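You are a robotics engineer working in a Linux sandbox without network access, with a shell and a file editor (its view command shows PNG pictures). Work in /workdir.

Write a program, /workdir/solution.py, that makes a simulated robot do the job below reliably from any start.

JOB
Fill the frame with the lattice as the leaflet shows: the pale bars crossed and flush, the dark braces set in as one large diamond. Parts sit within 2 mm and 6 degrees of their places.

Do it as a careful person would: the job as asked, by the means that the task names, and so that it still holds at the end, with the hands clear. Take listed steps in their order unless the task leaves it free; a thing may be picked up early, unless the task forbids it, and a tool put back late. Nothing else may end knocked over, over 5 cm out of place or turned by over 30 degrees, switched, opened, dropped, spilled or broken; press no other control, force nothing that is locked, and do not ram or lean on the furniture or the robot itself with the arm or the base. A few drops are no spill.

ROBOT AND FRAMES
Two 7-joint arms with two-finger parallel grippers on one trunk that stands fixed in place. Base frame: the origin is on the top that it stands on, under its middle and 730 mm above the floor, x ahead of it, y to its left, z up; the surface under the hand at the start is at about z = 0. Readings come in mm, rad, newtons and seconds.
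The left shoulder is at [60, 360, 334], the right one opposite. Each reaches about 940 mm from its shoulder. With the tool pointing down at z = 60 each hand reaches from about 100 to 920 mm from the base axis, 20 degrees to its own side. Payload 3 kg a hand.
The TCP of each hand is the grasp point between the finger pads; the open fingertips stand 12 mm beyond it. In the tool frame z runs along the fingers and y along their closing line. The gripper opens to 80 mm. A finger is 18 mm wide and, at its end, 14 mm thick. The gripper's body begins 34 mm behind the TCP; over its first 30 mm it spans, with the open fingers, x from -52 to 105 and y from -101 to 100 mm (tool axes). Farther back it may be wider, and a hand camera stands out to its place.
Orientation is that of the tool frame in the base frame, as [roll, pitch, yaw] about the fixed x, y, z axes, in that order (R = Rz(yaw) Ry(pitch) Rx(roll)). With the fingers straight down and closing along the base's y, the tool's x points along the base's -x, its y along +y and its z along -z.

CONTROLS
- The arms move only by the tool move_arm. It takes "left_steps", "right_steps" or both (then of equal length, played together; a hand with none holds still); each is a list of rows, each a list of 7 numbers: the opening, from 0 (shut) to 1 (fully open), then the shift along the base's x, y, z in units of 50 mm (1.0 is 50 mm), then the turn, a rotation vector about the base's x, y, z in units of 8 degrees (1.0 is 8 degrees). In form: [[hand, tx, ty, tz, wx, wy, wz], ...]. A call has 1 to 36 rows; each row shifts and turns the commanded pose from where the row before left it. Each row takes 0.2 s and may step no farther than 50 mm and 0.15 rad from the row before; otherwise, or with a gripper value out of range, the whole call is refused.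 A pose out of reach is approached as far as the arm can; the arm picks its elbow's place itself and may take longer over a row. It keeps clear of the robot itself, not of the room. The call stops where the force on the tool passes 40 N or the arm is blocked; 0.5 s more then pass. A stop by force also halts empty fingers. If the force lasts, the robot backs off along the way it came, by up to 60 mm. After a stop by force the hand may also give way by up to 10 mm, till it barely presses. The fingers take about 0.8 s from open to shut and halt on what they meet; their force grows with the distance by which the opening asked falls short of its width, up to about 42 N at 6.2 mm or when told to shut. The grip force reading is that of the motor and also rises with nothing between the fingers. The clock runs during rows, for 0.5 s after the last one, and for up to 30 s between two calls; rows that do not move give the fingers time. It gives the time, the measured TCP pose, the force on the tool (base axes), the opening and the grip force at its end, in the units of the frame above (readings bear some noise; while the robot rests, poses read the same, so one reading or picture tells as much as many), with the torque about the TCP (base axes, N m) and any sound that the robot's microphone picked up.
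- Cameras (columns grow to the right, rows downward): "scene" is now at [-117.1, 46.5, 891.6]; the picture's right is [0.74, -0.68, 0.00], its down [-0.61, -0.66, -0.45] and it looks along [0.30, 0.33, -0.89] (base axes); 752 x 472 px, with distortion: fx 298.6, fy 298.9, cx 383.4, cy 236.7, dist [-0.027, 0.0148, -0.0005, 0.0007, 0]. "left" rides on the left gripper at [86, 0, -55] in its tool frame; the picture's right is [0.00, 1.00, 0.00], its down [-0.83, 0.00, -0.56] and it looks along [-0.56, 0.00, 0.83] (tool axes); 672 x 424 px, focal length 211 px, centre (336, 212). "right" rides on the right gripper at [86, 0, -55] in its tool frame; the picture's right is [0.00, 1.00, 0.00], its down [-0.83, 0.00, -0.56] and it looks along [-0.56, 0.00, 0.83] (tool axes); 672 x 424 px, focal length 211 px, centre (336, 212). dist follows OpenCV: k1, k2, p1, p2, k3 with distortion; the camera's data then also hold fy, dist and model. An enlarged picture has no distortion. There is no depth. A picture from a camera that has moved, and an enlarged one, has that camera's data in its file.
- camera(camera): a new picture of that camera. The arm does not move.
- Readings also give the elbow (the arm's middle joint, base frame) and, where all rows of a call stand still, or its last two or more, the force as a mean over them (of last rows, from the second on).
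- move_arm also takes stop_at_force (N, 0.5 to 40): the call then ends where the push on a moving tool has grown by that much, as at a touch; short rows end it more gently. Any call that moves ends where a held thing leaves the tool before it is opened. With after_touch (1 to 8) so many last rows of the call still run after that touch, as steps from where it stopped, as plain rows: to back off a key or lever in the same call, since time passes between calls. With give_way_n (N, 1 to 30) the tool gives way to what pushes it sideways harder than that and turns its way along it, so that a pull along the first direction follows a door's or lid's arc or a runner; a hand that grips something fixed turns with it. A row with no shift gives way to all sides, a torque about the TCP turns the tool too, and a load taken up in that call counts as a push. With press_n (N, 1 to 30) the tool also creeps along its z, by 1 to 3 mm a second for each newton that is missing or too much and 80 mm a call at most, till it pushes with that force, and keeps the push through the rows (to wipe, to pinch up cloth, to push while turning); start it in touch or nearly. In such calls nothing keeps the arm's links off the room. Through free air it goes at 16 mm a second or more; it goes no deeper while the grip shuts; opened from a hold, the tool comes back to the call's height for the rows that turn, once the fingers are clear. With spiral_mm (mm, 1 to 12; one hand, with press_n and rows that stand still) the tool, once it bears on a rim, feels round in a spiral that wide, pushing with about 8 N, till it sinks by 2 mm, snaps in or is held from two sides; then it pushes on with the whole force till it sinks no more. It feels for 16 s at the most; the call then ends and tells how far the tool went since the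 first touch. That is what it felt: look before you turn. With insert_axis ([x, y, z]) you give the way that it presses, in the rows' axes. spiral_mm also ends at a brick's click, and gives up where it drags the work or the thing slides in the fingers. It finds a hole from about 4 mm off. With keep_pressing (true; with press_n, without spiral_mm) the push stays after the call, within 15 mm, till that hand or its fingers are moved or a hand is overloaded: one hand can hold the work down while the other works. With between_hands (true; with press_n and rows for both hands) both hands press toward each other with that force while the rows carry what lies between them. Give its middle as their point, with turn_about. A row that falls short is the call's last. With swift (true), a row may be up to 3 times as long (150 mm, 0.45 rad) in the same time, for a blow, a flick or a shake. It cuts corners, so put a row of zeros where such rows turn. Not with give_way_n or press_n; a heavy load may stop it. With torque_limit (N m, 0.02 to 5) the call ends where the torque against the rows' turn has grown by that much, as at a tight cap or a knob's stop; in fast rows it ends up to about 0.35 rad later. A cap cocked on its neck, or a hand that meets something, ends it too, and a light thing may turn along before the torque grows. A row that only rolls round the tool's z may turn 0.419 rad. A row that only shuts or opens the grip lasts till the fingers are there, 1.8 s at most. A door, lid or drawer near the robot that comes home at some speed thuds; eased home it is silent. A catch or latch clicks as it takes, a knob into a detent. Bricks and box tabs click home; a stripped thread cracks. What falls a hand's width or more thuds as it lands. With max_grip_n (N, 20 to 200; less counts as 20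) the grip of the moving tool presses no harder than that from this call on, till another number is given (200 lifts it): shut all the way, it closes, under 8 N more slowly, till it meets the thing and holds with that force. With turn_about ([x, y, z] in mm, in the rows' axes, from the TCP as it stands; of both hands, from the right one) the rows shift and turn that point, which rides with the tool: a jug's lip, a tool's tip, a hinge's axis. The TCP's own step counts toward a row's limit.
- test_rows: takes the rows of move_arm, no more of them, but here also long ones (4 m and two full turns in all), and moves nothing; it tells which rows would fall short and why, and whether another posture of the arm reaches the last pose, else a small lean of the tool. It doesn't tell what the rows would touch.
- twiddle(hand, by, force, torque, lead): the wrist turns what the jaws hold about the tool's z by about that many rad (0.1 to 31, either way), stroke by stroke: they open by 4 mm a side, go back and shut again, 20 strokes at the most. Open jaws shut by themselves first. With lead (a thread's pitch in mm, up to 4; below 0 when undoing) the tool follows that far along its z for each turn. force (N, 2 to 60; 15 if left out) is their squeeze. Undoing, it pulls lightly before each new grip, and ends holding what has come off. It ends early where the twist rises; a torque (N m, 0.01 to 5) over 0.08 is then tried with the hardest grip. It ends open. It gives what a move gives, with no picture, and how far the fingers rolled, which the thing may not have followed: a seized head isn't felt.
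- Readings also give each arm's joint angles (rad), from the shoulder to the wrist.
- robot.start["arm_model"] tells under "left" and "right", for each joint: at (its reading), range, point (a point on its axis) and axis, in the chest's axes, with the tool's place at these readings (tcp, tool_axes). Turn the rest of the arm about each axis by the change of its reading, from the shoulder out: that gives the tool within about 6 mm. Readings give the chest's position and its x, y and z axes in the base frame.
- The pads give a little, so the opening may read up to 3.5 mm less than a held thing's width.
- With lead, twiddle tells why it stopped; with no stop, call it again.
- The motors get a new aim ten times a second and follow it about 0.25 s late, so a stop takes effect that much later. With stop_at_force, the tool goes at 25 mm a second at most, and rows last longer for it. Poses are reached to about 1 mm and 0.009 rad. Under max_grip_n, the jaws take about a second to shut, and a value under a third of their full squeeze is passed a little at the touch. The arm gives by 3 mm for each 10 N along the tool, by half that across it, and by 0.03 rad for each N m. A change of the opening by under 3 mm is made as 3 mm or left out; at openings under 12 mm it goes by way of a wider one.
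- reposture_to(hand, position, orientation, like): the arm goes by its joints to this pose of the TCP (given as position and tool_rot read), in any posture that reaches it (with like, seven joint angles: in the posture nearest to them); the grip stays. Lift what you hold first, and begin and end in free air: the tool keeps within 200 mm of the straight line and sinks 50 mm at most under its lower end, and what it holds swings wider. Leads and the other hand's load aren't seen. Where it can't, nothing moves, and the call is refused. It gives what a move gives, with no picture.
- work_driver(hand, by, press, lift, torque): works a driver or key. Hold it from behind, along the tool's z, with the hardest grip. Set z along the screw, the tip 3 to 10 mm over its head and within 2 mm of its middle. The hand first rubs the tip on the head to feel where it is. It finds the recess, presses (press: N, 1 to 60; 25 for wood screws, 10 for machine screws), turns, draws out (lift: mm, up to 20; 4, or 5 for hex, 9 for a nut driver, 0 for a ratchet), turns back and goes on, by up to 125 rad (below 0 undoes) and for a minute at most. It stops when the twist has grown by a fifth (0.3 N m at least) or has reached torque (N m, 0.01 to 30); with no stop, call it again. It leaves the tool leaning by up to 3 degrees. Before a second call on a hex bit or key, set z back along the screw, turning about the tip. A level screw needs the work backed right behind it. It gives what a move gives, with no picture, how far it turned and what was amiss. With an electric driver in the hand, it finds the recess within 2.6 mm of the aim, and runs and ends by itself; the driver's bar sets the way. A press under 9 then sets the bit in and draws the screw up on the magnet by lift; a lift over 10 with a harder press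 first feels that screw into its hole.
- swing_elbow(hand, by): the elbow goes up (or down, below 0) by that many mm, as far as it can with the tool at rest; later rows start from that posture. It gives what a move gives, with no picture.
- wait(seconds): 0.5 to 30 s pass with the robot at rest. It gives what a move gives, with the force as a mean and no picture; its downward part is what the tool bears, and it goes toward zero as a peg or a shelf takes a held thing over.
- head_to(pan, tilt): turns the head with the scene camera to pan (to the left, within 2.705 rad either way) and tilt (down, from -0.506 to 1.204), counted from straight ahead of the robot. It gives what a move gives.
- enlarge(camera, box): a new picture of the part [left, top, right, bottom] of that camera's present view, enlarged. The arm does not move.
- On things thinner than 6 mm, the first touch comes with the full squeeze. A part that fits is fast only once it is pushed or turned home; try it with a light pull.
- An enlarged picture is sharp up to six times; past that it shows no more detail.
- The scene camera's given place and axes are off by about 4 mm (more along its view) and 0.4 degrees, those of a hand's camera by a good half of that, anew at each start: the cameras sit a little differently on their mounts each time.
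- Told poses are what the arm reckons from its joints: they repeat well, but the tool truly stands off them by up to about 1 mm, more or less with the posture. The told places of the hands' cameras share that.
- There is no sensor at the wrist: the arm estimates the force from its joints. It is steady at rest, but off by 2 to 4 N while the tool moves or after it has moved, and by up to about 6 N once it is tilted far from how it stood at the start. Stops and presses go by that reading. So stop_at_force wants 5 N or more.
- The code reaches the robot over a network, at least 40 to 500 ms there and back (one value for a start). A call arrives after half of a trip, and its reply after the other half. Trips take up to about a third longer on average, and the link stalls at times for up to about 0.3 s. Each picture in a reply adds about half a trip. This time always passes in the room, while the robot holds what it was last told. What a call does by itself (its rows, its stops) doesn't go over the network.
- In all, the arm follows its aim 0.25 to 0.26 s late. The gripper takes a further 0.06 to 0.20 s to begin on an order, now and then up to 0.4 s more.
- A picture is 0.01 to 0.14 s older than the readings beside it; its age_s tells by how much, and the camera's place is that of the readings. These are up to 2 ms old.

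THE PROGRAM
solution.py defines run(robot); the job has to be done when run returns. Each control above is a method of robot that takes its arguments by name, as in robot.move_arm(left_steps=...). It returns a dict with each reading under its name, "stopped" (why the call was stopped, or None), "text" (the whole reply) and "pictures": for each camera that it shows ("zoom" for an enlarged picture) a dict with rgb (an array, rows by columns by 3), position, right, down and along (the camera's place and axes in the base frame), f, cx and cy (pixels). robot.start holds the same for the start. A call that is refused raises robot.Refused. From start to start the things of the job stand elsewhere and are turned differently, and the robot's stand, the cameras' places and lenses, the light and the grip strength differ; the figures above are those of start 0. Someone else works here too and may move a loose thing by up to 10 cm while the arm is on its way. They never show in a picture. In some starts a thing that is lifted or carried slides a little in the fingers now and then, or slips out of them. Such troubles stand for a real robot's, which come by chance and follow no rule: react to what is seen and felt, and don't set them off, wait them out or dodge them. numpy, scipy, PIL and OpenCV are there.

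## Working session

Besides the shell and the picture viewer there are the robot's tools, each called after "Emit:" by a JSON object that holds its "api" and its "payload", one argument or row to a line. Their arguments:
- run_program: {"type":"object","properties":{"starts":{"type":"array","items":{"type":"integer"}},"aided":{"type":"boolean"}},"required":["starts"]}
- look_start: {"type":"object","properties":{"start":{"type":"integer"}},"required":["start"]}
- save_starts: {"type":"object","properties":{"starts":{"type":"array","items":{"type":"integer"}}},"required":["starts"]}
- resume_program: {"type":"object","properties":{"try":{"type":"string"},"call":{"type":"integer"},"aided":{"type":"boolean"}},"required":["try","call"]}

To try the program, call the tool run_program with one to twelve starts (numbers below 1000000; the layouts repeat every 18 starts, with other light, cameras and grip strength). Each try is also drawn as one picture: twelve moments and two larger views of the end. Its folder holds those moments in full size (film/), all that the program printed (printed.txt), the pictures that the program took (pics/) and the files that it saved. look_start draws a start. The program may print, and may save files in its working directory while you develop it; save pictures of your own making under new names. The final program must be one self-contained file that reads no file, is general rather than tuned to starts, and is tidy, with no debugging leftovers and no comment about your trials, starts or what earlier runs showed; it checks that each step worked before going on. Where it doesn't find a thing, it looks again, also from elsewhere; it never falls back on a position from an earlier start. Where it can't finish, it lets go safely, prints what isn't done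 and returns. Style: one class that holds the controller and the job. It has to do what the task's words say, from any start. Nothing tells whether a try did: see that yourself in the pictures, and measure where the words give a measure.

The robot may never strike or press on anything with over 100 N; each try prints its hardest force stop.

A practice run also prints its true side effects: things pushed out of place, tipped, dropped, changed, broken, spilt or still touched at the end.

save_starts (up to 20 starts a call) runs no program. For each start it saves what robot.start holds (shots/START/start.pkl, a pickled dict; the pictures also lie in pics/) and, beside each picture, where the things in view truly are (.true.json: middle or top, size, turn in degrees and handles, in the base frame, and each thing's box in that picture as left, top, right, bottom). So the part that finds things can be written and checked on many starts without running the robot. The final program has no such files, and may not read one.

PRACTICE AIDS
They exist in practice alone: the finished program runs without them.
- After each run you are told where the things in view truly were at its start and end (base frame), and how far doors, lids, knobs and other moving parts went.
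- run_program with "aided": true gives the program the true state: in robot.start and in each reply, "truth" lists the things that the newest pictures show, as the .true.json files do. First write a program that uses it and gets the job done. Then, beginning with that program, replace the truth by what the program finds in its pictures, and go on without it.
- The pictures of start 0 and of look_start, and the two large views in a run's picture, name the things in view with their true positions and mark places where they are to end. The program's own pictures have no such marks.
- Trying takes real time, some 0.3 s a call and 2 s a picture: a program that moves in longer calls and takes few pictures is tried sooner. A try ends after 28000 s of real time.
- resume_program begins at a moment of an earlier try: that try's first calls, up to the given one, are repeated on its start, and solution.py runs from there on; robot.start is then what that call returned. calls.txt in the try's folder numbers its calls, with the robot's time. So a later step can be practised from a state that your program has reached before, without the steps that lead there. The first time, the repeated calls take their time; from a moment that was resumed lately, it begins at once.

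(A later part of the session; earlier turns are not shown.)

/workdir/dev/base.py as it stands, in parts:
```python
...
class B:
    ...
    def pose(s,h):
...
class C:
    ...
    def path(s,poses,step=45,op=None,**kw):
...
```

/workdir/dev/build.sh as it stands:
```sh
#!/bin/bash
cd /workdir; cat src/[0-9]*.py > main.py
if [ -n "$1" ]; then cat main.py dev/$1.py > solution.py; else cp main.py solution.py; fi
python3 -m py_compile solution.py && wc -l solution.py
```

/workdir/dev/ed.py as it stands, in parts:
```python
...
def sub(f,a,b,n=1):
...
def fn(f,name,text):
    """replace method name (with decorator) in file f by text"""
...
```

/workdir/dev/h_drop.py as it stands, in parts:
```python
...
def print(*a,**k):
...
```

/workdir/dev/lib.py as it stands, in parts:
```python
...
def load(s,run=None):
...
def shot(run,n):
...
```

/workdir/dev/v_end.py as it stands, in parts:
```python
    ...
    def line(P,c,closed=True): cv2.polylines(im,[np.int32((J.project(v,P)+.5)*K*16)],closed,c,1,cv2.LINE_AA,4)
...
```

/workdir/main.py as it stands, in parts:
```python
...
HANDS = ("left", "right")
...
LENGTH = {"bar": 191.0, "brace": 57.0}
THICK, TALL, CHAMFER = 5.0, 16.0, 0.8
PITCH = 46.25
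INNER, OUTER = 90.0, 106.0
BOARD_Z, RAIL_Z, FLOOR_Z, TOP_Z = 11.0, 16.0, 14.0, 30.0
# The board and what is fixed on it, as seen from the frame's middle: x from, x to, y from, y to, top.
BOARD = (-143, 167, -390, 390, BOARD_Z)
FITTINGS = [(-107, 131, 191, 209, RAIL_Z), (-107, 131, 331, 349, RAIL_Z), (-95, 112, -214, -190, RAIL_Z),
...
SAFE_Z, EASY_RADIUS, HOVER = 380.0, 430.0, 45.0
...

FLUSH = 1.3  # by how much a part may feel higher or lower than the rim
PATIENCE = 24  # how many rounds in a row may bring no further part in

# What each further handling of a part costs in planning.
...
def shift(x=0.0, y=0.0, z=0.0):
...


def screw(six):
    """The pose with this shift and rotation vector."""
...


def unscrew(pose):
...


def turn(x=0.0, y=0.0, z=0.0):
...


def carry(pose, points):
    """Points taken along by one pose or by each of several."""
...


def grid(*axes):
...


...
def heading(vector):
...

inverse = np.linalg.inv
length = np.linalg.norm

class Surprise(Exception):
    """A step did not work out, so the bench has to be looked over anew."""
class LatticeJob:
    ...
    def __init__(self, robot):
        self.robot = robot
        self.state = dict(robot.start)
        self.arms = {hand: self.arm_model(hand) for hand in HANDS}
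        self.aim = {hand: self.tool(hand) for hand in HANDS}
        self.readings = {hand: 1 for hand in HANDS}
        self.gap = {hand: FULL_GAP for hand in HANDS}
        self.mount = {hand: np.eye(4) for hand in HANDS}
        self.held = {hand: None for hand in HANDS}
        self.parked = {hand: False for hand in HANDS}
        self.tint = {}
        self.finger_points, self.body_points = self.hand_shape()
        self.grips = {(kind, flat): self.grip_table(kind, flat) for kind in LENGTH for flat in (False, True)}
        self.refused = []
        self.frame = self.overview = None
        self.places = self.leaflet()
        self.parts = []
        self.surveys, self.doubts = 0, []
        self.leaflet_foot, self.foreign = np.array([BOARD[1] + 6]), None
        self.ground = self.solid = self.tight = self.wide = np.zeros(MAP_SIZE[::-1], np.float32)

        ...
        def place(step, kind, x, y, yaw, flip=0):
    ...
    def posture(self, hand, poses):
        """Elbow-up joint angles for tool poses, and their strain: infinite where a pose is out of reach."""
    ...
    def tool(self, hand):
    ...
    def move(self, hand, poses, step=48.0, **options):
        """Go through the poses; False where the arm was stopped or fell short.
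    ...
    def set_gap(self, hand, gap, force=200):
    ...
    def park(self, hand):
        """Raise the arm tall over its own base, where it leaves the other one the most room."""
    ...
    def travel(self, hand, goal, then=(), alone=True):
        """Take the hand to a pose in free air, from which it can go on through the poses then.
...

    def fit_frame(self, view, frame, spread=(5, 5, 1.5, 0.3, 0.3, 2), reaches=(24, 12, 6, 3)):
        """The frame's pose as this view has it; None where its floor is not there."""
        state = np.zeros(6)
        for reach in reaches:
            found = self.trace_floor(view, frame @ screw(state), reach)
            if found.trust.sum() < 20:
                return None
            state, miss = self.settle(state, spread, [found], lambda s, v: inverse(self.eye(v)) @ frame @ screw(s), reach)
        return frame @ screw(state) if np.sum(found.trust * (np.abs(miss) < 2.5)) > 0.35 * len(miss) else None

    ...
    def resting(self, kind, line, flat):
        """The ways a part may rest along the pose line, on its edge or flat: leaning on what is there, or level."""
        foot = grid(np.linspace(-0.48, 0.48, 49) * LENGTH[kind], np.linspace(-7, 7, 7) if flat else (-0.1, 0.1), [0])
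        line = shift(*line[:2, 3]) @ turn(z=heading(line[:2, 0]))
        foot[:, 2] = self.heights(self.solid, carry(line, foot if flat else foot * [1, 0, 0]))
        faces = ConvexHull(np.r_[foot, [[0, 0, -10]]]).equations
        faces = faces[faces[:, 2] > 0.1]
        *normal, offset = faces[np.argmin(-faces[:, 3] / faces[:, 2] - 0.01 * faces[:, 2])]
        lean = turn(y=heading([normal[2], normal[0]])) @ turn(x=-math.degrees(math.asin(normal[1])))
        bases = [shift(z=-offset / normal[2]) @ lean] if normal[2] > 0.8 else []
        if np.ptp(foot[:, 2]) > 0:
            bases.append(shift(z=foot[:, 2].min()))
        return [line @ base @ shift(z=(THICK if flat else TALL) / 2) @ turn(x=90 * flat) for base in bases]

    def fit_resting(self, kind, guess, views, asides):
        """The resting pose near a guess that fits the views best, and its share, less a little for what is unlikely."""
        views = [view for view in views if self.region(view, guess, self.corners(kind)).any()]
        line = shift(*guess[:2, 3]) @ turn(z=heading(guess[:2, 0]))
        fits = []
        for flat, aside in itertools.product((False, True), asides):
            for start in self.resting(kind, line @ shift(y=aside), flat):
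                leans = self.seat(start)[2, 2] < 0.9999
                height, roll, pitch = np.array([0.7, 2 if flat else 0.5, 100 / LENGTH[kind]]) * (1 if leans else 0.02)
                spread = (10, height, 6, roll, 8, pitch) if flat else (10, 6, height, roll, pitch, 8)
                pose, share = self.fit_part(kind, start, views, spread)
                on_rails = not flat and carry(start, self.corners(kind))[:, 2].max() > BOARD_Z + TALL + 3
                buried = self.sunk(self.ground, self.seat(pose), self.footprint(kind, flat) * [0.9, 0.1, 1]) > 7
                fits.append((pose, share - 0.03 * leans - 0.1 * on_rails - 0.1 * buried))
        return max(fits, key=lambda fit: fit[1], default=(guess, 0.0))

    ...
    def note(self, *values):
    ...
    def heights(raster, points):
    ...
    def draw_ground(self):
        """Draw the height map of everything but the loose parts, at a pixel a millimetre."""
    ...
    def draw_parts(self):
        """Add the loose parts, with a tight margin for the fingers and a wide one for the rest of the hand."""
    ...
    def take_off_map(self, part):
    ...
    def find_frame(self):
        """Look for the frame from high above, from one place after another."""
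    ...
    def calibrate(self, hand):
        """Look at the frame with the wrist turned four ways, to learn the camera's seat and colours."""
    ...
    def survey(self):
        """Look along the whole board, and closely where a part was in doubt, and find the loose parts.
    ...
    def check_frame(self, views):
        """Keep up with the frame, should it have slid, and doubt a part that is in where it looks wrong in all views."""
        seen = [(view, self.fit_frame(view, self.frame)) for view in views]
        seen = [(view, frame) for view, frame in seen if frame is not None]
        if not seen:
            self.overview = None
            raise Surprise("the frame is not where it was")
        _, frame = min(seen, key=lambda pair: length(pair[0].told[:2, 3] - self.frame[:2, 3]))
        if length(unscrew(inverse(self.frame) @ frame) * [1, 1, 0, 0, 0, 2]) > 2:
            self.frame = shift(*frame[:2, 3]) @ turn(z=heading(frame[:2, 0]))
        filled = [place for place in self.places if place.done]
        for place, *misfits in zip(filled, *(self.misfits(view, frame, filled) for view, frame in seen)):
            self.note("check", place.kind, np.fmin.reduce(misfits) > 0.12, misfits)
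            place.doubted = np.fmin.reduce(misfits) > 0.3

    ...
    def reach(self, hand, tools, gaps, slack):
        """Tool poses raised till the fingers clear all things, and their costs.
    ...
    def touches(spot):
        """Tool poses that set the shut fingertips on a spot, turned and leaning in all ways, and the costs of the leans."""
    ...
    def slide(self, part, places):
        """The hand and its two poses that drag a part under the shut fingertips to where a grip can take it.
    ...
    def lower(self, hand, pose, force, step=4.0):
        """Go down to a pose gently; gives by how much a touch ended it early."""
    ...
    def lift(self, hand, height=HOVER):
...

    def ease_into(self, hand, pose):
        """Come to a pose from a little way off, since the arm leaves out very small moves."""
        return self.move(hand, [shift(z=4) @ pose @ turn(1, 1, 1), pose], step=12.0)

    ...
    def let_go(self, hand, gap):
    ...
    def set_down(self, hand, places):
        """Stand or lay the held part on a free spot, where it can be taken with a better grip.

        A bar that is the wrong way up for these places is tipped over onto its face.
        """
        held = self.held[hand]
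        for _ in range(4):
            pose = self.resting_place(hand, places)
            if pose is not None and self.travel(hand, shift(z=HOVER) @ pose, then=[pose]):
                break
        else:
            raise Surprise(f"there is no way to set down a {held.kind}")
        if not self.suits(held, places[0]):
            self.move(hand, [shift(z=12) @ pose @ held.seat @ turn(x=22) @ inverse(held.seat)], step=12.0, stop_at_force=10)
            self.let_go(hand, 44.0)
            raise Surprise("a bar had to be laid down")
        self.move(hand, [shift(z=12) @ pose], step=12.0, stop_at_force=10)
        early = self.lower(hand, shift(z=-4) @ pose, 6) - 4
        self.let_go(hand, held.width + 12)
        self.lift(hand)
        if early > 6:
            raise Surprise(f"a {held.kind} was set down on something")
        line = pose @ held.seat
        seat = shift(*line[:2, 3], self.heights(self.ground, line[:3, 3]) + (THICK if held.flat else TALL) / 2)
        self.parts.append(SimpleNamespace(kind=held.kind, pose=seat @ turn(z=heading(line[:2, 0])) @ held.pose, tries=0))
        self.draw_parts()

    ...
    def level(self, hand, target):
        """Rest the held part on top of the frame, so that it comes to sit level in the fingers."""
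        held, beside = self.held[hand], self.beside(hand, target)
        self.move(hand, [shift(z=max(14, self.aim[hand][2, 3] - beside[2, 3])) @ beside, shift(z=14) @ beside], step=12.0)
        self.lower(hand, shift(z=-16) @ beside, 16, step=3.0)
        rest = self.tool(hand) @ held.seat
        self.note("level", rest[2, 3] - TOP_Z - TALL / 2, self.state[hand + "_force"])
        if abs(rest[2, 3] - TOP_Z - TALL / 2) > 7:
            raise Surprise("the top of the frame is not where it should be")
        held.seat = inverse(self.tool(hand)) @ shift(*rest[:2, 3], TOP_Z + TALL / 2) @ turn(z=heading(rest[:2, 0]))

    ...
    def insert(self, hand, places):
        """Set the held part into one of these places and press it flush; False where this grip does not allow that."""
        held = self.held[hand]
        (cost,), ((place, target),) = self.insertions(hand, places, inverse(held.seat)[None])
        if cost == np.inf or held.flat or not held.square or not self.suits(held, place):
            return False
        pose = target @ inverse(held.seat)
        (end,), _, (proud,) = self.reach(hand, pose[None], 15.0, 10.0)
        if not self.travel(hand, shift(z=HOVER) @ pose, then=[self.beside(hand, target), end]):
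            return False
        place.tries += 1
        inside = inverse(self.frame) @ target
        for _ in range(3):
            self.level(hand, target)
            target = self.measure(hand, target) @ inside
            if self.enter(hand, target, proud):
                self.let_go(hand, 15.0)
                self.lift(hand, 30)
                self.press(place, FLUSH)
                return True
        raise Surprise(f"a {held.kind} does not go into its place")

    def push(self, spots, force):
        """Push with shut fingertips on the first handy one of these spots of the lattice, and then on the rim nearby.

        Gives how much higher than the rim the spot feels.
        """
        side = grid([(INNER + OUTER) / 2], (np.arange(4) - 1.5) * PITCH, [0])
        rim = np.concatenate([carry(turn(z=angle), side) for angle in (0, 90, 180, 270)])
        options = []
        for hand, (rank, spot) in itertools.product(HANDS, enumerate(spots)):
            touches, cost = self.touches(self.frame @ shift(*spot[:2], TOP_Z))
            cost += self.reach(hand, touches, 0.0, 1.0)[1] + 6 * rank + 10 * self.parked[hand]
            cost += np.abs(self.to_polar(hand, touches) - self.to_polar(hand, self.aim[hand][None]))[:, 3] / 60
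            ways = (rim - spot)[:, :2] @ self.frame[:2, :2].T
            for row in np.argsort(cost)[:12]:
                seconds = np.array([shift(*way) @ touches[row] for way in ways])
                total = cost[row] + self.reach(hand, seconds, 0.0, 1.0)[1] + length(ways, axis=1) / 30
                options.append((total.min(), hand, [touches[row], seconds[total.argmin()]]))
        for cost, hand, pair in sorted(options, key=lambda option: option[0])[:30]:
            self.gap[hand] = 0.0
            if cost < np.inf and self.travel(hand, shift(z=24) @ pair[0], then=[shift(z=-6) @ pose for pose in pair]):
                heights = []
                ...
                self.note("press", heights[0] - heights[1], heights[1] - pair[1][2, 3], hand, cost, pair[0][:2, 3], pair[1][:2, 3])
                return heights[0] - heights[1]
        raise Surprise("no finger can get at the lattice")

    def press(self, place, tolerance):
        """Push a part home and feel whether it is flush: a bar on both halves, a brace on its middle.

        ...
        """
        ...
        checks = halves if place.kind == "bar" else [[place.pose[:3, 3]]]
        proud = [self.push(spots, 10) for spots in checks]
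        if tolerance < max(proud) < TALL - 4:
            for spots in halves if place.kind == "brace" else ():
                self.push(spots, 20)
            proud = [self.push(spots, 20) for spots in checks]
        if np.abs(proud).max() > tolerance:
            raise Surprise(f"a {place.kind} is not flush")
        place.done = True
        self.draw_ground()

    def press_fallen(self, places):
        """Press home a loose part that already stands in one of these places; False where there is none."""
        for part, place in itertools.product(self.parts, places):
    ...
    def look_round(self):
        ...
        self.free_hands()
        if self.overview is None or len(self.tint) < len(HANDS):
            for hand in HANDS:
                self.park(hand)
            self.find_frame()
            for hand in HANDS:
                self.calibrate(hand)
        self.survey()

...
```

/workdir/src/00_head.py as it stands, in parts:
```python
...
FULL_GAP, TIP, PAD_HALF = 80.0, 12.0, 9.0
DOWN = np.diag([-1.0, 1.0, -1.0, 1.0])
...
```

Emit:
{"api": "resume_program", "payload": {
  "try": "027_start29",
  "call": 415,
  "aided": true
}}

```text
start 29: the program ran to its end; ended at 913 s after 9 calls; force stops 0; side effects: lattice bar5 is still touched; picture: runs/034_start29/film.png
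truly, at the start (base frame, mm): notched bar middle [186.0, 294.0, 10.0], turned 73.0 degrees; notched bar middle [292.0, 270.0, 19.0], turned -90.0 degrees; notched bar middle [334.0, 270.0, 19.0], turned -90.0 degrees; notched bar middle [376.0, 270.0, 19.0], turned -90.0 degrees; notched bar middle [418.0, 270.0, 19.0], turned -90.0 degrees; notched bar middle [460.0, 270.0, 19.0], turned -90.0 degrees; pointed brace middle [323.0, -403.0, 15.0], turned 95.0 degrees; pointed brace middle [369.0, -152.0, 19.0], turned -169.0 degrees; pointed brace middle [525.0, -200.0, 3.0], turned 96.0 degrees; pointed brace middle [503.0, -68.0, 19.0], turned 70.0 degrees; pointed brace middle [407.0, -386.0, 19.0], turned 5.0 degrees; pointed brace middle [247.0, -388.0, 19.0], turned 41.0 degrees; pointed brace middle [268.0, -168.0, 19.0], turned -121.0 degrees; pointed brace middle [302.0, -247.0, 19.0], turned -155.0 degrees; lattice panel leaflet middle [640.0, 0.0, 133.0], turned -90.0 degrees; lattice frame middle [343.0, 0.0, 20.0], turned -90.0 degrees
truly, at the end (base frame, mm): notched bar middle [390.0, 0.0, 22.0], turned -90.0 degrees; notched bar middle [343.0, 0.0, 22.0], turned -90.0 degrees; notched bar middle [297.0, -1.0, 22.0], turned -90.0 degrees; notched bar middle [376.0, 270.0, 19.0], turned -90.0 degrees; notched bar middle [418.0, 270.0, 19.0], turned -90.0 degrees; notched bar middle [343.0, 46.0, 22.0], turned -180.0 degrees; pointed brace middle [323.0, -403.0, 15.0], turned 95.0 degrees; pointed brace middle [368.0, -163.0, 13.0], turned -172.0 degrees; pointed brace middle [525.0, -200.0, 3.0], turned 96.0 degrees; pointed brace middle [503.0, -68.0, 19.0], turned 70.0 degrees; pointed brace middle [408.0, -415.0, 3.0], turned 2.0 degrees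; pointed brace middle [247.0, -388.0, 19.0], turned 41.0 degrees; pointed brace middle [268.0, -168.0, 19.0], turned -121.0 degrees; pointed brace middle [302.0, -247.0, 19.0], turned -155.0 degrees; lattice frame middle [343.0, 0.0, 20.0], turned -90.0 degrees; lattice panel parts board middle [355.0, 0.0, 8.0], turned -90.0 degrees
caught [0. 0. 0.] [-2.7, -0.4, 2.6] [-0.03, -0.24, 0.15] stopped in row 15 (left hand): [([343.0, 1.0, 20.0], 0)] [([344.0, 46.0, 30.0], -179.0, 175)]
press [-0.5  0.   0. ] [-0.8, 0.1, 3.9] [0.06, -0.27, 0.07] None [([343.0, 0.0, 20.0], 0)] [([343.0, 46.0, 30.0], -179.0, 175)]
yaw [-0.1  0.4 -2.1] [-2.4, 1.9, 6.5] [-0.06, -0.27, -0.19] None [([343.0, 0.0, 20.0], 0)] [([343.0, 46.0, 28.0], 180.0, 176)]
x [-0.6  0.1 -3.4] [-1.9, 0.9, 6.1] [-0.02, -0.29, -0.04] None [([343.0, 0.0, 20.0], 0)] [([343.0, 46.0, 26.0], -180.0, 177)]
y [-0.3  0.1 -6.5] [0.4, -1.0, 5.3] [-0.18, -0.38, -0.04] None [([343.0, 0.0, 20.0], 0)] [([343.0, 46.0, 22.0], -180.0, 179)]
```

```bash
cd /workdir; dev/build.sh >/dev/null; cat > dev/t_raised.py <<'E'
import sys; sys.path.insert(0,'/workdir/dev')
from lib import *
import os
ok=[];bad=[]
for folder in sorted(sum([glob.glob(f'/workdir/runs/{r}_start*') for r in sys.argv[1:]],[])):
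    run=os.path.basename(folder); N=len(glob.glob(folder+'/v*.pkl'))
    for n in range(10,N+1):
        d=pickle.load(open(folder+'/v%03d.pkl'%n,'rb')); F=d['job']['frame']; p=np.array(d['pic']['position'])
        if F is None or length(p[:2]-F[:2,3])>120 or p[2]<190 or len(d['job']['tint'])<2: continue
        J,v,d=shot(run,n)
        fr=J.fit_frame(v,J.frame,(5,5,3,1,1,2))
        T=[t for t in d['truth'] or [] if 'frame' in t['name']]
        if fr is None: print(run,n,'none',sum(p.done for p in J.places),T and T[0]['centre']); continue
        o=unscrew(inverse(J.frame)@fr); top=carry(fr,grid((-98,98),(-98,98),[0]))[:,2]
        if T and T[0]['centre'][2]>20.5: bad.append(o); print(run,n,'RAISED',o,top.max().round(1),T[0]['centre'],T[0]['tilt'])
        else:
            ok.append(np.r_[o,top.max()])
            if top.max()>2 or abs(o[2])>1: print(run,n,'odd',o,top.max().round(1),sum(p.done for p in J.places))
print(len(ok)); print(np.percentile(ok,[0,1,5,50,95,99,100],axis=0).T)
E
python3 dev/t_raised.py 025 026 027
```

```text
025_start103 63 odd [ 0.32  1.55  1.09 -0.06 -0.27 -0.07] 1.6 13
025_start105 52 odd [-0.49 -0.12  1.21  0.57 -0.47  0.27] 3.0 12
025_start109 42 odd [-0.55  1.37  0.86  0.44 -0.64 -0.18] 2.7 8
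025_start111 31 odd [ 0.12  0.43  1.2   0.55 -0.67  0.15] 3.3 4
027_start20 78 odd [ 1.54 -0.42  0.62  0.65 -0.95  0.  ] 3.4 4
027_start20 98 odd [ 1.43  0.04  0.79  0.43 -0.81  0.02] 2.9 5
027_start20 107 odd [1.63 0.08 0.56 0.63 0.32 0.03] 2.2 5
027_start22 63 odd [-0.37 -0.97  0.92 -0.18 -0.64 -0.03] 2.3 4
027_start22 77 odd [ 0.62 -0.83  0.63 -1.2   0.6  -0.08] 3.7 7
027_start24 45 odd [ 0.63 -0.41  0.59 -0.56 -0.37  0.04] 2.2 6
027_start24 66 odd [ 0.45 -0.91  1.04  0.38 -0.41 -0.33] 2.4 12
027_start24 79 odd [ 0.21 -0.82  0.99  0.66  0.16 -0.25] 2.4 13
027_start24 89 odd [ 0.12  0.29  1.15  0.44 -0.15 -0.25] 2.2 13
027_start29 75 RAISED [  1.81 -13.68   3.61  -1.18  -1.24   0.52] 7.8 [344.0, -13.0, 23.0] 1
027_start29 76 RAISED [ 1.45 -5.66  2.33 -1.35 -0.35  0.49] 5.2 [344.0, -13.0, 23.0] 1
027_start29 77 RAISED [  1.53 -14.63   2.16  -1.47  -0.17   0.58] 4.9 [344.0, -13.0, 23.0] 1
027_start29 89 RAISED [ -0.18 -11.77   2.32  -1.22   0.05   0.14] 4.5 [343.0, -15.0, 23.0] 1
027_start29 90 RAISED [ -0.29 -11.51   2.93  -1.1    0.21   0.17] 5.2 [343.0, -15.0, 23.0] 1
027_start29 91 RAISED [ -0.48 -11.39   2.84  -1.43   0.06   0.26] 5.4 [343.0, -15.0, 23.0] 1
027_start29 92 RAISED [ -0.62 -11.34   2.63  -1.51  -0.38   0.15] 5.9 [343.0, -15.0, 23.0] 1
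027_start29 101 RAISED [-0.    0.14  3.15 -1.15 -0.73 -0.08] 6.4 [343.0, -15.0, 23.0] 1
027_start29 102 RAISED [ 0.13  0.37  2.46 -1.55  0.25  0.01] 5.5 [343.0, -15.0, 23.0] 1
027_start29 111 RAISED [ 0.19  0.31  2.56 -1.3  -0.03 -0.1 ] 4.8 [343.0, -15.0, 23.0] 1
027_start29 112 RAISED [ 0.29  0.47  3.01 -1.79 -0.67 -0.17] 7.2 [343.0, -15.0, 23.0] 1
027_start29 121 RAISED [ 0.26  0.13  3.27 -1.17 -0.64 -0.09] 6.4 [343.0, -15.0, 23.0] 1
027_start29 122 RAISED [ 0.34 -0.08  2.45 -1.94  0.34  0.03] 6.4 [343.0, -15.0, 23.0] 1
027_start29 131 RAISED [ 0.33  0.06  2.85 -1.11  0.18 -0.09] 5.1 [343.0, -15.0, 23.0] 1
027_start29 132 RAISED [ 0.16  0.35  2.67 -1.66 -0.61 -0.14] 6.5 [343.0, -15.0, 23.0] 1
027_start29 141 RAISED [-0.04  0.13  3.24 -0.96 -0.89 -0.18] 6.4 [343.0, -15.0, 23.0] 1
027_start29 142 RAISED [ 0.25  0.43  2.51 -1.62  0.41  0.06] 6.0 [343.0, -15.0, 23.0] 1
027_start29 151 RAISED [ 0.07  0.15  2.67 -1.25  0.04 -0.05] 4.9 [343.0, -15.0, 23.0] 1
027_start29 152 RAISED [ 0.01  0.05  2.89 -1.64 -0.67 -0.08] 6.9 [343.0, -15.0, 23.0] 1
027_start29 161 RAISED [ 0.19  0.31  3.04 -1.12 -0.79 -0.05] 6.3 [343.0, -15.0, 23.0] 1
027_start29 162 RAISED [ 0.23  0.36  2.27 -1.41 -0.01 -0.04] 4.7 [343.0, -15.0, 23.0] 1
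027_start29 171 RAISED [ 0.24  0.17  2.49 -1.21  0.28 -0.1 ] 5.0 [343.0, -15.0, 23.0] 1
027_start29 172 RAISED [ 0.19  0.43  2.4  -1.48 -0.35 -0.1 ] 5.5 [343.0, -15.0, 23.0] 1
027_start29 181 RAISED [ 0.01  0.21  3.25 -1.18 -0.72 -0.12] 6.5 [343.0, -15.0, 23.0] 1
027_start29 182 RAISED [ 0.3   0.14  2.51 -1.98  0.29 -0.  ] 6.4 [343.0, -15.0, 23.0] 1
027_start29 191 RAISED [ 0.25  0.14  2.72 -1.21  0.2  -0.06] 5.1 [343.0, -15.0, 23.0] 1
027_start29 192 RAISED [ 0.06  0.16  2.92 -1.69 -0.6  -0.16] 6.8 [343.0, -15.0, 23.0] 1
027_start29 201 RAISED [ 0.16  0.48  3.19 -1.09 -0.79 -0.09] 6.4 [343.0, -15.0, 23.0] 1
027_start29 202 RAISED [ 0.23  0.29  2.29 -1.4  -0.02 -0.05] 4.7 [343.0, -15.0, 23.0] 1
027_start29 211 RAISED [ 0.13  0.04  2.69 -1.21  0.11 -0.09] 4.9 [343.0, -15.0, 23.0] 1
027_start29 212 RAISED [ 0.06  0.12  2.78 -1.61 -0.57 -0.07] 6.5 [343.0, -15.0, 23.0] 1
027_start29 221 RAISED [ 0.3   0.39  3.41 -1.07 -0.79 -0.09] 6.6 [343.0, -15.0, 23.0] 1
027_start29 222 RAISED [ 0.32  0.38  2.32 -1.43  0.15 -0.  ] 5.0 [343.0, -15.0, 23.0] 1
027_start29 231 RAISED [ 0.12  0.13  2.51 -1.31 -0.03 -0.09] 4.8 [343.0, -15.0, 23.0] 1
027_start29 232 RAISED [ 0.17  0.3   2.53 -1.47 -0.26 -0.09] 5.5 [343.0, -15.0, 23.0] 1
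027_start29 241 RAISED [-0.04  0.21  3.14 -1.38 -0.62 -0.05] 6.6 [343.0, -15.0, 23.0] 1
027_start29 242 RAISED [ 0.05  0.04  2.31 -1.67  0.02 -0.03] 5.2 [343.0, -15.0, 23.0] 1
027_start29 251 RAISED [ 0.32  0.12  2.81 -1.06  0.26 -0.08] 5.1 [343.0, -15.0, 23.0] 1
027_start29 252 RAISED [ 0.01  0.29  3.06 -1.58 -0.55 -0.16] 6.7 [343.0, -15.0, 23.0] 1
027_start29 261 RAISED [ 0.18  0.34  3.28 -0.98 -0.82 -0.13] 6.3 [343.0, -15.0, 23.0] 1
027_start29 262 RAISED [ 0.43  0.42  2.47 -1.48  0.22  0.03] 5.4 [343.0, -15.0, 23.0] 1
027_start29 271 RAISED [ 0.21  0.    2.74 -1.17  0.14 -0.08] 5.0 [343.0, -15.0, 23.0] 1
027_start29 272 RAISED [ 0.18  0.07  3.01 -1.62 -0.64 -0.05] 6.9 [343.0, -15.0, 23.0] 1
027_start29 281 RAISED [ 0.26  0.29  3.03 -1.08 -0.75 -0.04] 6.2 [343.0, -15.0, 23.0] 1
027_start29 282 RAISED [ 0.1   0.31  2.28 -1.41 -0.04 -0.03] 4.8 [343.0, -15.0, 23.0] 1
027_start29 291 RAISED [ 0.19  0.15  2.44 -1.31 -0.04 -0.11] 4.7 [343.0, -15.0, 23.0] 1
027_start29 292 RAISED [ 0.1   0.44  2.9  -1.62 -0.63 -0.16] 6.8 [343.0, -15.0, 23.0] 1
027_start29 301 RAISED [ 0.28  0.09  3.04 -1.31 -0.56 -0.05] 6.2 [343.0, -15.0, 23.0] 1
027_start29 302 RAISED [ 0.29  0.22  2.53 -1.89  0.28  0.02] 6.2 [343.0, -15.0, 23.0] 1
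027_start29 311 RAISED [ 0.34 -0.03  2.69 -1.05  0.23 -0.11] 4.9 [343.0, -15.0, 23.0] 1
027_start29 312 RAISED [-0.12  0.26  2.83 -1.53 -0.57 -0.2 ] 6.4 [343.0, -15.0, 23.0] 1
027_start29 321 RAISED [ 0.28  0.22  3.21 -1.05 -0.72 -0.13] 6.2 [343.0, -15.0, 23.0] 1
027_start29 322 RAISED [ 0.42  0.37  2.34 -1.46  0.14  0.02] 5.1 [343.0, -15.0, 23.0] 1
027_start31 50 odd [-0.16  1.57  0.79  0.51 -0.25  0.04] 2.1 7
027_start31 51 odd [ 0.45  1.07  1.12 -0.22 -0.52 -0.1 ] 2.4 7
027_start31 81 odd [ 0.21  1.37  1.28  0.43 -0.18  0.02] 2.3 13
027_start31 94 odd [ 0.42  1.27  1.    0.27 -0.44  0.07] 2.2 13
027_start34 66 odd [-0.76 -0.57  1.14 -0.49 -0.99 -0.01] 3.7 4
027_start34 77 odd [ 0.09 -0.31  1.42  0.26 -1.02 -0.17] 3.6 5
027_start34 94 odd [-0.66  0.6   1.    0.88 -0.12 -0.01] 2.7 8
027_start34 102 odd [-0.55  0.71  1.01  0.52 -0.87  0.01] 3.4 8
027_start34 121 odd [ 0.15  0.34  1.07  0.56 -0.26  0.27] 2.5 11
027_start35 92 RAISED [-0.03 -3.24  2.63 -1.48  0.17  0.81] 5.5 [344.0, 347.0, 23.0] 1
027_start35 93 RAISED [-0.15 -3.07  2.7  -1.09 -0.13  0.73] 4.8 [344.0, 347.0, 23.0] 1
227
[[-1.35 -1.17 -1.    0.02  1.54  1.99  2.87]
 [-1.74 -1.48 -1.17 -0.04  1.33  1.68  1.9 ]
 [-0.57 -0.43 -0.32  0.18  1.    1.21  1.42]
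 [-1.2  -0.62 -0.46 -0.03  0.44  0.64  0.88]
 [-1.02 -0.93 -0.66 -0.08  0.32  0.49  0.6 ]
 [-0.56 -0.51 -0.3   0.01  0.31  0.37  0.43]
 [-0.37 -0.2  -0.01  0.84  2.4   3.55  3.71]]
```

```bash
cd /workdir; cat dev/ed.py; cat > /tmp/e.py <<'E'
import sys; sys.path.insert(0,'/workdir/dev')
from ed import *
S='70_skills'
fn(S,'drag','''    def rub(self, hand, start, end):
        """Set the shut fingertips on a thing and draw it along under a light push; False where the arm can't."""
        self.gap[hand] = 0.0
        if not self.travel(hand, shift(z=HOVER) @ start, then=[start, end]):
            return False
        self.lower(hand, shift(z=6) @ start, 8)
        self.lower(hand, shift(z=-4) @ start, 5, step=1.0)
        touch = self.aim[hand]
        self.bear_down(hand, [touch] * 5 + [end @ inverse(start) @ touch], 3.0, 7)
        self.note("rub", touch[2, 3] - start[2, 3], self.tool(hand)[:3, 3] - end[:3, 3], self.state[hand + "_force"])
        self.lift(hand)
        return True

    def drag(self, parts, places):
        """Drag one of these parts, which no grip can take, out into the open; False where there is no way."""
        for part in parts:
            self.take_off_map(part)
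            for _ in range(4):
                hand, start, end = self.slide(part, places) or (None,) * 3
                if hand is None:
                    break
                if self.rub(hand, start, end):
                    self.doubts.append(end[:2, 3])
                    self.survey()
                    return True
            self.parts.append(part)
            self.draw_parts()
        return False

    def reseat(self, frame):
        """Draw the frame, which has ridden up on its cleats, back by its high side, and a little farther downhill."""
        back = shift(*3 * frame[:2, 2] / length(frame[:2, 2])) @ self.frame @ inverse(levelled(frame))
        options = []
        for hand, spot in itertools.product(HANDS, carry(frame, RIM + [0, 0, TOP_Z])):
            starts, cost = self.touches(shift(*spot))
            cost += self.reach(hand, starts, 0.0, 1.0)[1] + self.reach(hand, back @ starts, 0.0, 1.0)[1] - 2 * spot[2]
            options.append((cost.min(), hand, starts[cost.argmin()]))
        for cost, hand, start in sorted(options, key=lambda option: option[0])[:6]:
            if cost < np.inf and self.rub(hand, start, back @ start):
                return
''')
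sub(S,'''    def ease_into(''','''    def bear_down(self, hand, poses, step, force):
        """Go through the poses while pushing down with this force."""
        self.move(hand, poses, step, press_n=force, insert_axis=[0, 0, -1])
        self.aim[hand], self.readings[hand] = self.tool(hand), 0

    def ease_into(''')
fn(S,'enter','''    def rock(self, hand):
        """Rock the held part to and fro under a light push till it sinks no more, so that a caught end slips in."""
        held = self.held[hand]
        nudges = [turn(z=1.5), turn(z=-1.5), shift(1.5), shift(-1.5), shift(y=1.5), shift(y=-1.5), shift()]
        middle = self.aim[hand] @ held.seat
        for _ in range(4):
            middle[2, 3] = (self.aim[hand] @ held.seat)[2, 3]
            self.bear_down(hand, [middle @ nudge @ inverse(held.seat) for nudge in nudges for _ in range(3)], 1.0, 9)
            self.note("rock", (self.tool(hand) @ held.seat)[2, 3] - middle[2, 3], self.state[hand + "_force"])
            if (self.aim[hand] @ held.seat)[2, 3] > middle[2, 3] - 0.8:
                return

    def enter(self, hand, target):
        """Lower the held part into its place, as deep as leaves the fingers room to open; False where it stays on top.

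        One end goes in first, and is then slid up to the wall before it, so that the other end clears its own.
        A part that has entered is never pulled back, since it may be wedged and take the frame along.
        """
        held = self.held[hand]
        rise = self.reach(hand, (target @ inverse(held.seat))[None], 15.0, 10.0)[2][0]
        proud = rise + min(rise, 0.8)
        dip = math.degrees(6.2 / LENGTH[held.kind])
        steps = [(-1.3, TALL + 6, dip), (-1.3, TALL - 0.5, dip), (1.2, TALL - 0.5, dip), (1.2, TALL - 3.5, 0),
                 (0.2, max(TALL - 6, proud), 0), (0.2, proud, 0)]
        ways = [np.array([target @ shift(end * along, 0, up - TALL / 2) @ turn(y=end * angle) @ shift(z=TALL / 2)
                          @ inverse(held.seat) for along, up, angle in steps])
                for end in np.sign(held.seat[0, 0]) * np.array([1, -1, 0])]
        poses = next((way for way in ways if self.reach(hand, way[1:2], held.width, 0.0)[1][0] < np.inf), ways[-1])
        self.ease_into(hand, poses[0])
        self.move(hand, poses[1:], step=2.0, stop_at_force=14)
        early = self.tool(hand)[2, 3] - poses[-1][2, 3]
        self.note("insert", early, unscrew(inverse(poses[-1]) @ self.tool(hand)), self.state[hand + "_force"], proud)
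        if held.kind == "bar" and (early > 1.6 or self.state[hand + "_force"][2] > 6.5):
            self.rock(hand)
        return self.tool(hand)[2, 3] - poses[-1][2, 3] + proud < TALL - 2
''')
sub(S,'''        (end,), _, (proud,) = self.reach(hand, pose[None], 15.0, 10.0)
''','''        (end,), *_ = self.reach(hand, pose[None], 15.0, 10.0)
''')
sub(S,'''            if self.enter(hand, target, proud):
                self.let_go(hand, 15.0)
                self.lift(hand, 30)
                self.press(place, FLUSH)
                return True
''','''            if self.enter(hand, target):
                self.let_go(hand, 15.0)
                self.lift(hand, 30)
                self.press(place, FLUSH)
                return True
            self.lift(hand, 25)
''')
sub(S,'''        Gives how much higher than the rim the spot feels.
        """
        side = grid([(INNER + OUTER) / 2], (np.arange(4) - 1.5) * PITCH, [0])
        rim = np.concatenate([carry(turn(z=angle), side) for angle in (0, 90, 180, 270)])
''','''        Gives how much higher than the rim the spot feels, and the rim than it should.
        """
''')
sub(S,"ways = (rim - spot)","ways = (RIM - spot)")
sub(S,"                return heights[0] - heights[1]\n","                return heights[0] - heights[1], heights[1] - pair[1][2, 3]\n")
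sub(S,'''        proud = [self.push(spots, 10) for spots in checks]
''','''        proud, rim = zip(*(self.push(spots, 10) for spots in checks))
''')
sub(S,"            proud = [self.push(spots, 20) for spots in checks]\n","            proud = [self.push(spots, 20)[0] for spots in checks]\n")
sub(S,'''        place.done = True
        self.draw_ground()
''','''        place.done = True
        self.draw_ground()
        if max(rim) > RAISED:
            raise Surprise("the frame feels too high")
''')
H='00_head'
sub(H,'''FLUSH = 1.3  # by how much a part may feel higher or lower than the rim
''','''FLUSH = 1.3  # by how much a part may feel higher or lower than the rim
RAISED = 1.8  # how much too high the frame is once it has ridden up on its cleats
''')
sub(H,'''BOARD_Z, RAIL_Z, FLOOR_Z, TOP_Z = 11.0, 16.0, 14.0, 30.0
''','''BOARD_Z, RAIL_Z, FLOOR_Z, TOP_Z = 11.0, 16.0, 14.0, 30.0
RIM = np.array([(across, along, 0.0)[::1] if False else spot for spot in ()])
''')
sub(H,'''RIM = np.array([(across, along, 0.0)[::1] if False else spot for spot in ()])
''','''RIM = np.array([(*spot, 0.0) for side in (-98.0, 98.0) for along in (np.arange(4) - 1.5) * PITCH
                for spot in ((side, along), (along, side))])  # spots on the frame's rim, between its slots
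''')
sub(H,'''inverse = np.linalg.inv
''','''def levelled(pose):
    """A pose's place and heading in the plane of the table."""
    return shift(*pose[:2, 3]) @ turn(z=heading(pose[:2, 0]))


inverse = np.linalg.inv
''')
sub(H,"self.surveys, self.doubts = 0, []","self.surveys, self.reseats, self.doubts = 0, 0, []")
V='55_survey'
sub(V,'''        """Keep up with the frame, should it have slid, and doubt a part that is in where it looks wrong in all views."""
        seen = [(view, self.fit_frame(view, self.frame)) for view in views]
''','''        """Keep up with the frame, should it have slid, and put it back, should it have ridden up.

        A part that is in is doubted where it looks wrong in all views.
        """
        seen = [(view, self.fit_frame(view, self.frame, (5, 5, 3, 1, 1, 2), (24, 12, 6, 3))) for view in views]
''')
sub(V,'''        _, frame = min(seen, key=lambda pair: length(pair[0].told[:2, 3] - self.frame[:2, 3]))
        if length(unscrew(inverse(self.frame) @ frame) * [1, 1, 0, 0, 0, 2]) > 2:
            self.frame = shift(*frame[:2, 3]) @ turn(z=heading(frame[:2, 0]))
''','''        off = np.median([unscrew(inverse(self.frame) @ frame) for _, frame in seen], axis=0)
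        self.note("frame", off)
        if off[2] > RAISED and self.reseats < 8:
            self.reseats += 1
            self.reseat(self.frame @ screw(off))
            raise Surprise("the frame had ridden up on its cleats")
        if length(off * [1, 1, 0, 0, 0, 2]) > 2:
            self.frame = levelled(self.frame @ screw(off))
''')
sub('40_fit',"def fit_frame(self, view, frame, spread=(5, 5, 1.5, 0.3, 0.3, 2), reaches=(24, 12, 6, 3)):","def fit_frame(self, view, frame, spread, reaches):")
sub('45_parts',"line = shift(*line[:2, 3]) @ turn(z=heading(line[:2, 0]))","line = levelled(line)")
sub('45_parts',"line = shift(*guess[:2, 3]) @ turn(z=heading(guess[:2, 0]))","line = levelled(guess)")
sub(S,'''        line = pose @ held.seat
        seat = shift(*line[:2, 3], self.heights(self.ground, line[:3, 3]) + (THICK if held.flat else TALL) / 2)
        self.parts.append(SimpleNamespace(kind=held.kind, pose=seat @ turn(z=heading(line[:2, 0])) @ held.pose, tries=0))
''','''        line = levelled(pose @ held.seat)
        seat = line @ shift(z=self.heights(self.ground, line[:3, 3]) + (THICK if held.flat else TALL) / 2)
        self.parts.append(SimpleNamespace(kind=held.kind, pose=seat @ held.pose, tries=0))
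''')
sub(S,"shift(*rest[:2, 3], TOP_Z + TALL / 2) @ turn(z=heading(rest[:2, 0]))","levelled(rest) @ shift(z=TOP_Z + TALL / 2)")
sub('80_job','''        if self.overview is None or len(self.tint) < len(HANDS):
            for hand in HANDS:
                self.park(hand)
            self.find_frame()
            for hand in HANDS:
                self.calibrate(hand)
''','''        uncalibrated = [hand for hand in HANDS if hand not in self.tint]
        if self.overview is None or uncalibrated:
            for hand in HANDS:
                self.park(hand)
            self.find_frame()
            for hand in uncalibrated:
                self.calibrate(hand)
''')
E
python3 /tmp/e.py && dev/build.sh h_log
```

```text
import re
def sub(f,a,b,n=1):
    f='/workdir/'+f
    s=open(f).read(); assert s.count(a)>=1,(f,a); open(f,'w').write(s.replace(a,b) if n==0 else s.replace(a,b,n))
def fn(f,name,text):
    """replace method name (with decorator) in file f by text"""
    f='/workdir/'+f; s=open(f).read()
    m=re.search(r'(    @staticmethod\n)?    def %s\(.*?(?=^    (?:def |@|# ---)|\Z)'%name,s,re.S|re.M); assert m,name
    open(f,'w').write(s[:m.start()]+(text.strip('\n')+'\n\n' if text.strip() else '')+s[m.end():])Traceback (most recent call last):
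  File "/tmp/e.py", line 4, in <module>
    fn(S,'drag','''    def rub(self, hand, start, end):
    ~~^^^^^^^^^^^^^^^^^^^^^^^^^^^^^^^^^^^^^^^^^^^^^^^^^
            """Set the shut fingertips on a thing and draw it along under a light push; False where the arm can't."""
            ^^^^^^^^^^^^^^^^^^^^^^^^^^^^^^^^^^^^^^^^^^^^^^^^^^^^^^^^^^^^^^^^^^^^^^^^^^^^^^^^^^^^^^^^^^^^^^^^^^^^^^^^^
    ...<37 lines>...
                    return
                    ^^^^^^
    ''')
    ^^^^
  File "/workdir/dev/ed.py", line 7, in fn
    f='/workdir/'+f; s=open(f).read()
                       ~~~~^^^
FileNotFoundError: [Errno 2] No such file or directory: '/workdir/70_skills'
```

```bash
cd /workdir; sed -i "s#^S='70_skills'#S='src/70_skills.py'#; s#^H='00_head'#H='src/00_head.py'#; s#^V='55_survey'#V='src/55_survey.py'#; s#sub('40_fit'#sub('src/40_fit.py'#; s#sub('45_parts'#sub('src/45_parts.py'#; s#sub('80_job'#sub('src/80_job.py'#" /tmp/e.py; python3 /tmp/e.py && dev/build.sh h_log
cat dev/h_log.py - > dev/h_frame.py <<'E'

class Shove(Dev):
    """practice only: knock the frame onto its cleats, and spoil insertions, to exercise the recoveries"""
    shoves=0; rng=None; spoil=0
    def truly(self,tag):
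        T=self.robot.camera(camera=min(HANDS,key=lambda h:self.parked[h])).get('truth') or []
        self.note(tag,[(t['name'][8:13],np.array(t['centre']),t['yaw'],t['tilt']) for t in T if 'frame' in t['name'] or 'board' in t['name']])
    def shove(self):
        r=self.rng; self.shoves+=1
        spot=RIM[r.integers(len(RIM))]; yaw=90 if abs(spot[0])>90 else 0
        opts=[]
        for hand in HANDS:
            for f in (0,180):
                p=self.frame@shift(*spot[:2],TOP_Z-8+TIP)@turn(z=yaw+f)@DOWN
                opts.append((self.posture(hand,p)[1][0],hand,p))
        c,hand,p=min(opts,key=lambda o:o[0]); self.gap[hand]=26.0
        if c==np.inf or not self.travel(hand,shift(z=40)@p,then=[p]): return
        if self.lower(hand,p,8)>2: self.lift(hand); return
        self.set_gap(hand,0.0)
        a=r.uniform(0,6.28); d=r.uniform(3,15); w=r.normal(0,2)
        out=spot[:2]/length(spot[:2]); way=out*d+r.normal(0,3,2)
        q=shift(*way,0)@p@turn(z=w)
        self.move(hand,[shift(z=13)@p,shift(z=13)@q,shift(z=5)@q],step=4.0,stop_at_force=15); self.set_gap(hand,26.0); self.lift(hand); self.truly('SHOVED')
    def rub(self,*a):
        r=super().rub(*a); self.truly('  rubbed'); return r
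    def advance(self,missing):
        if self.rng is None: self.rng=np.random.default_rng(int(abs(self.frame[0,3]*1e5)))
        n=14-len(missing)
        if n>=(0,2,5,99)[self.shoves]:
            self.reseats=0; self.shove(); raise Surprise('shoved')
        if n>=6: self.truly('END'); raise SystemExit
        super().advance(missing)
    def enter(self,hand,target):
        r=self.rng; e=[turn(z=r.choice([-1,1])*r.uniform(.8,1.4)),shift(r.choice([-1,1])*r.uniform(1.5,2.5)),shift(y=r.choice([-1,1])*r.uniform(1.5,2.6))][r.integers(3)]
        self.note('SPOIL',unscrew(e)); return super().enter(hand,target@e)
def run(robot):
    try: Shove(robot).run()
    except SystemExit: pass
    except Exception: print(traceback.format_exc())
E
dev/build.sh h_frame
```

```text
1629 solution.py
1668 solution.py
```

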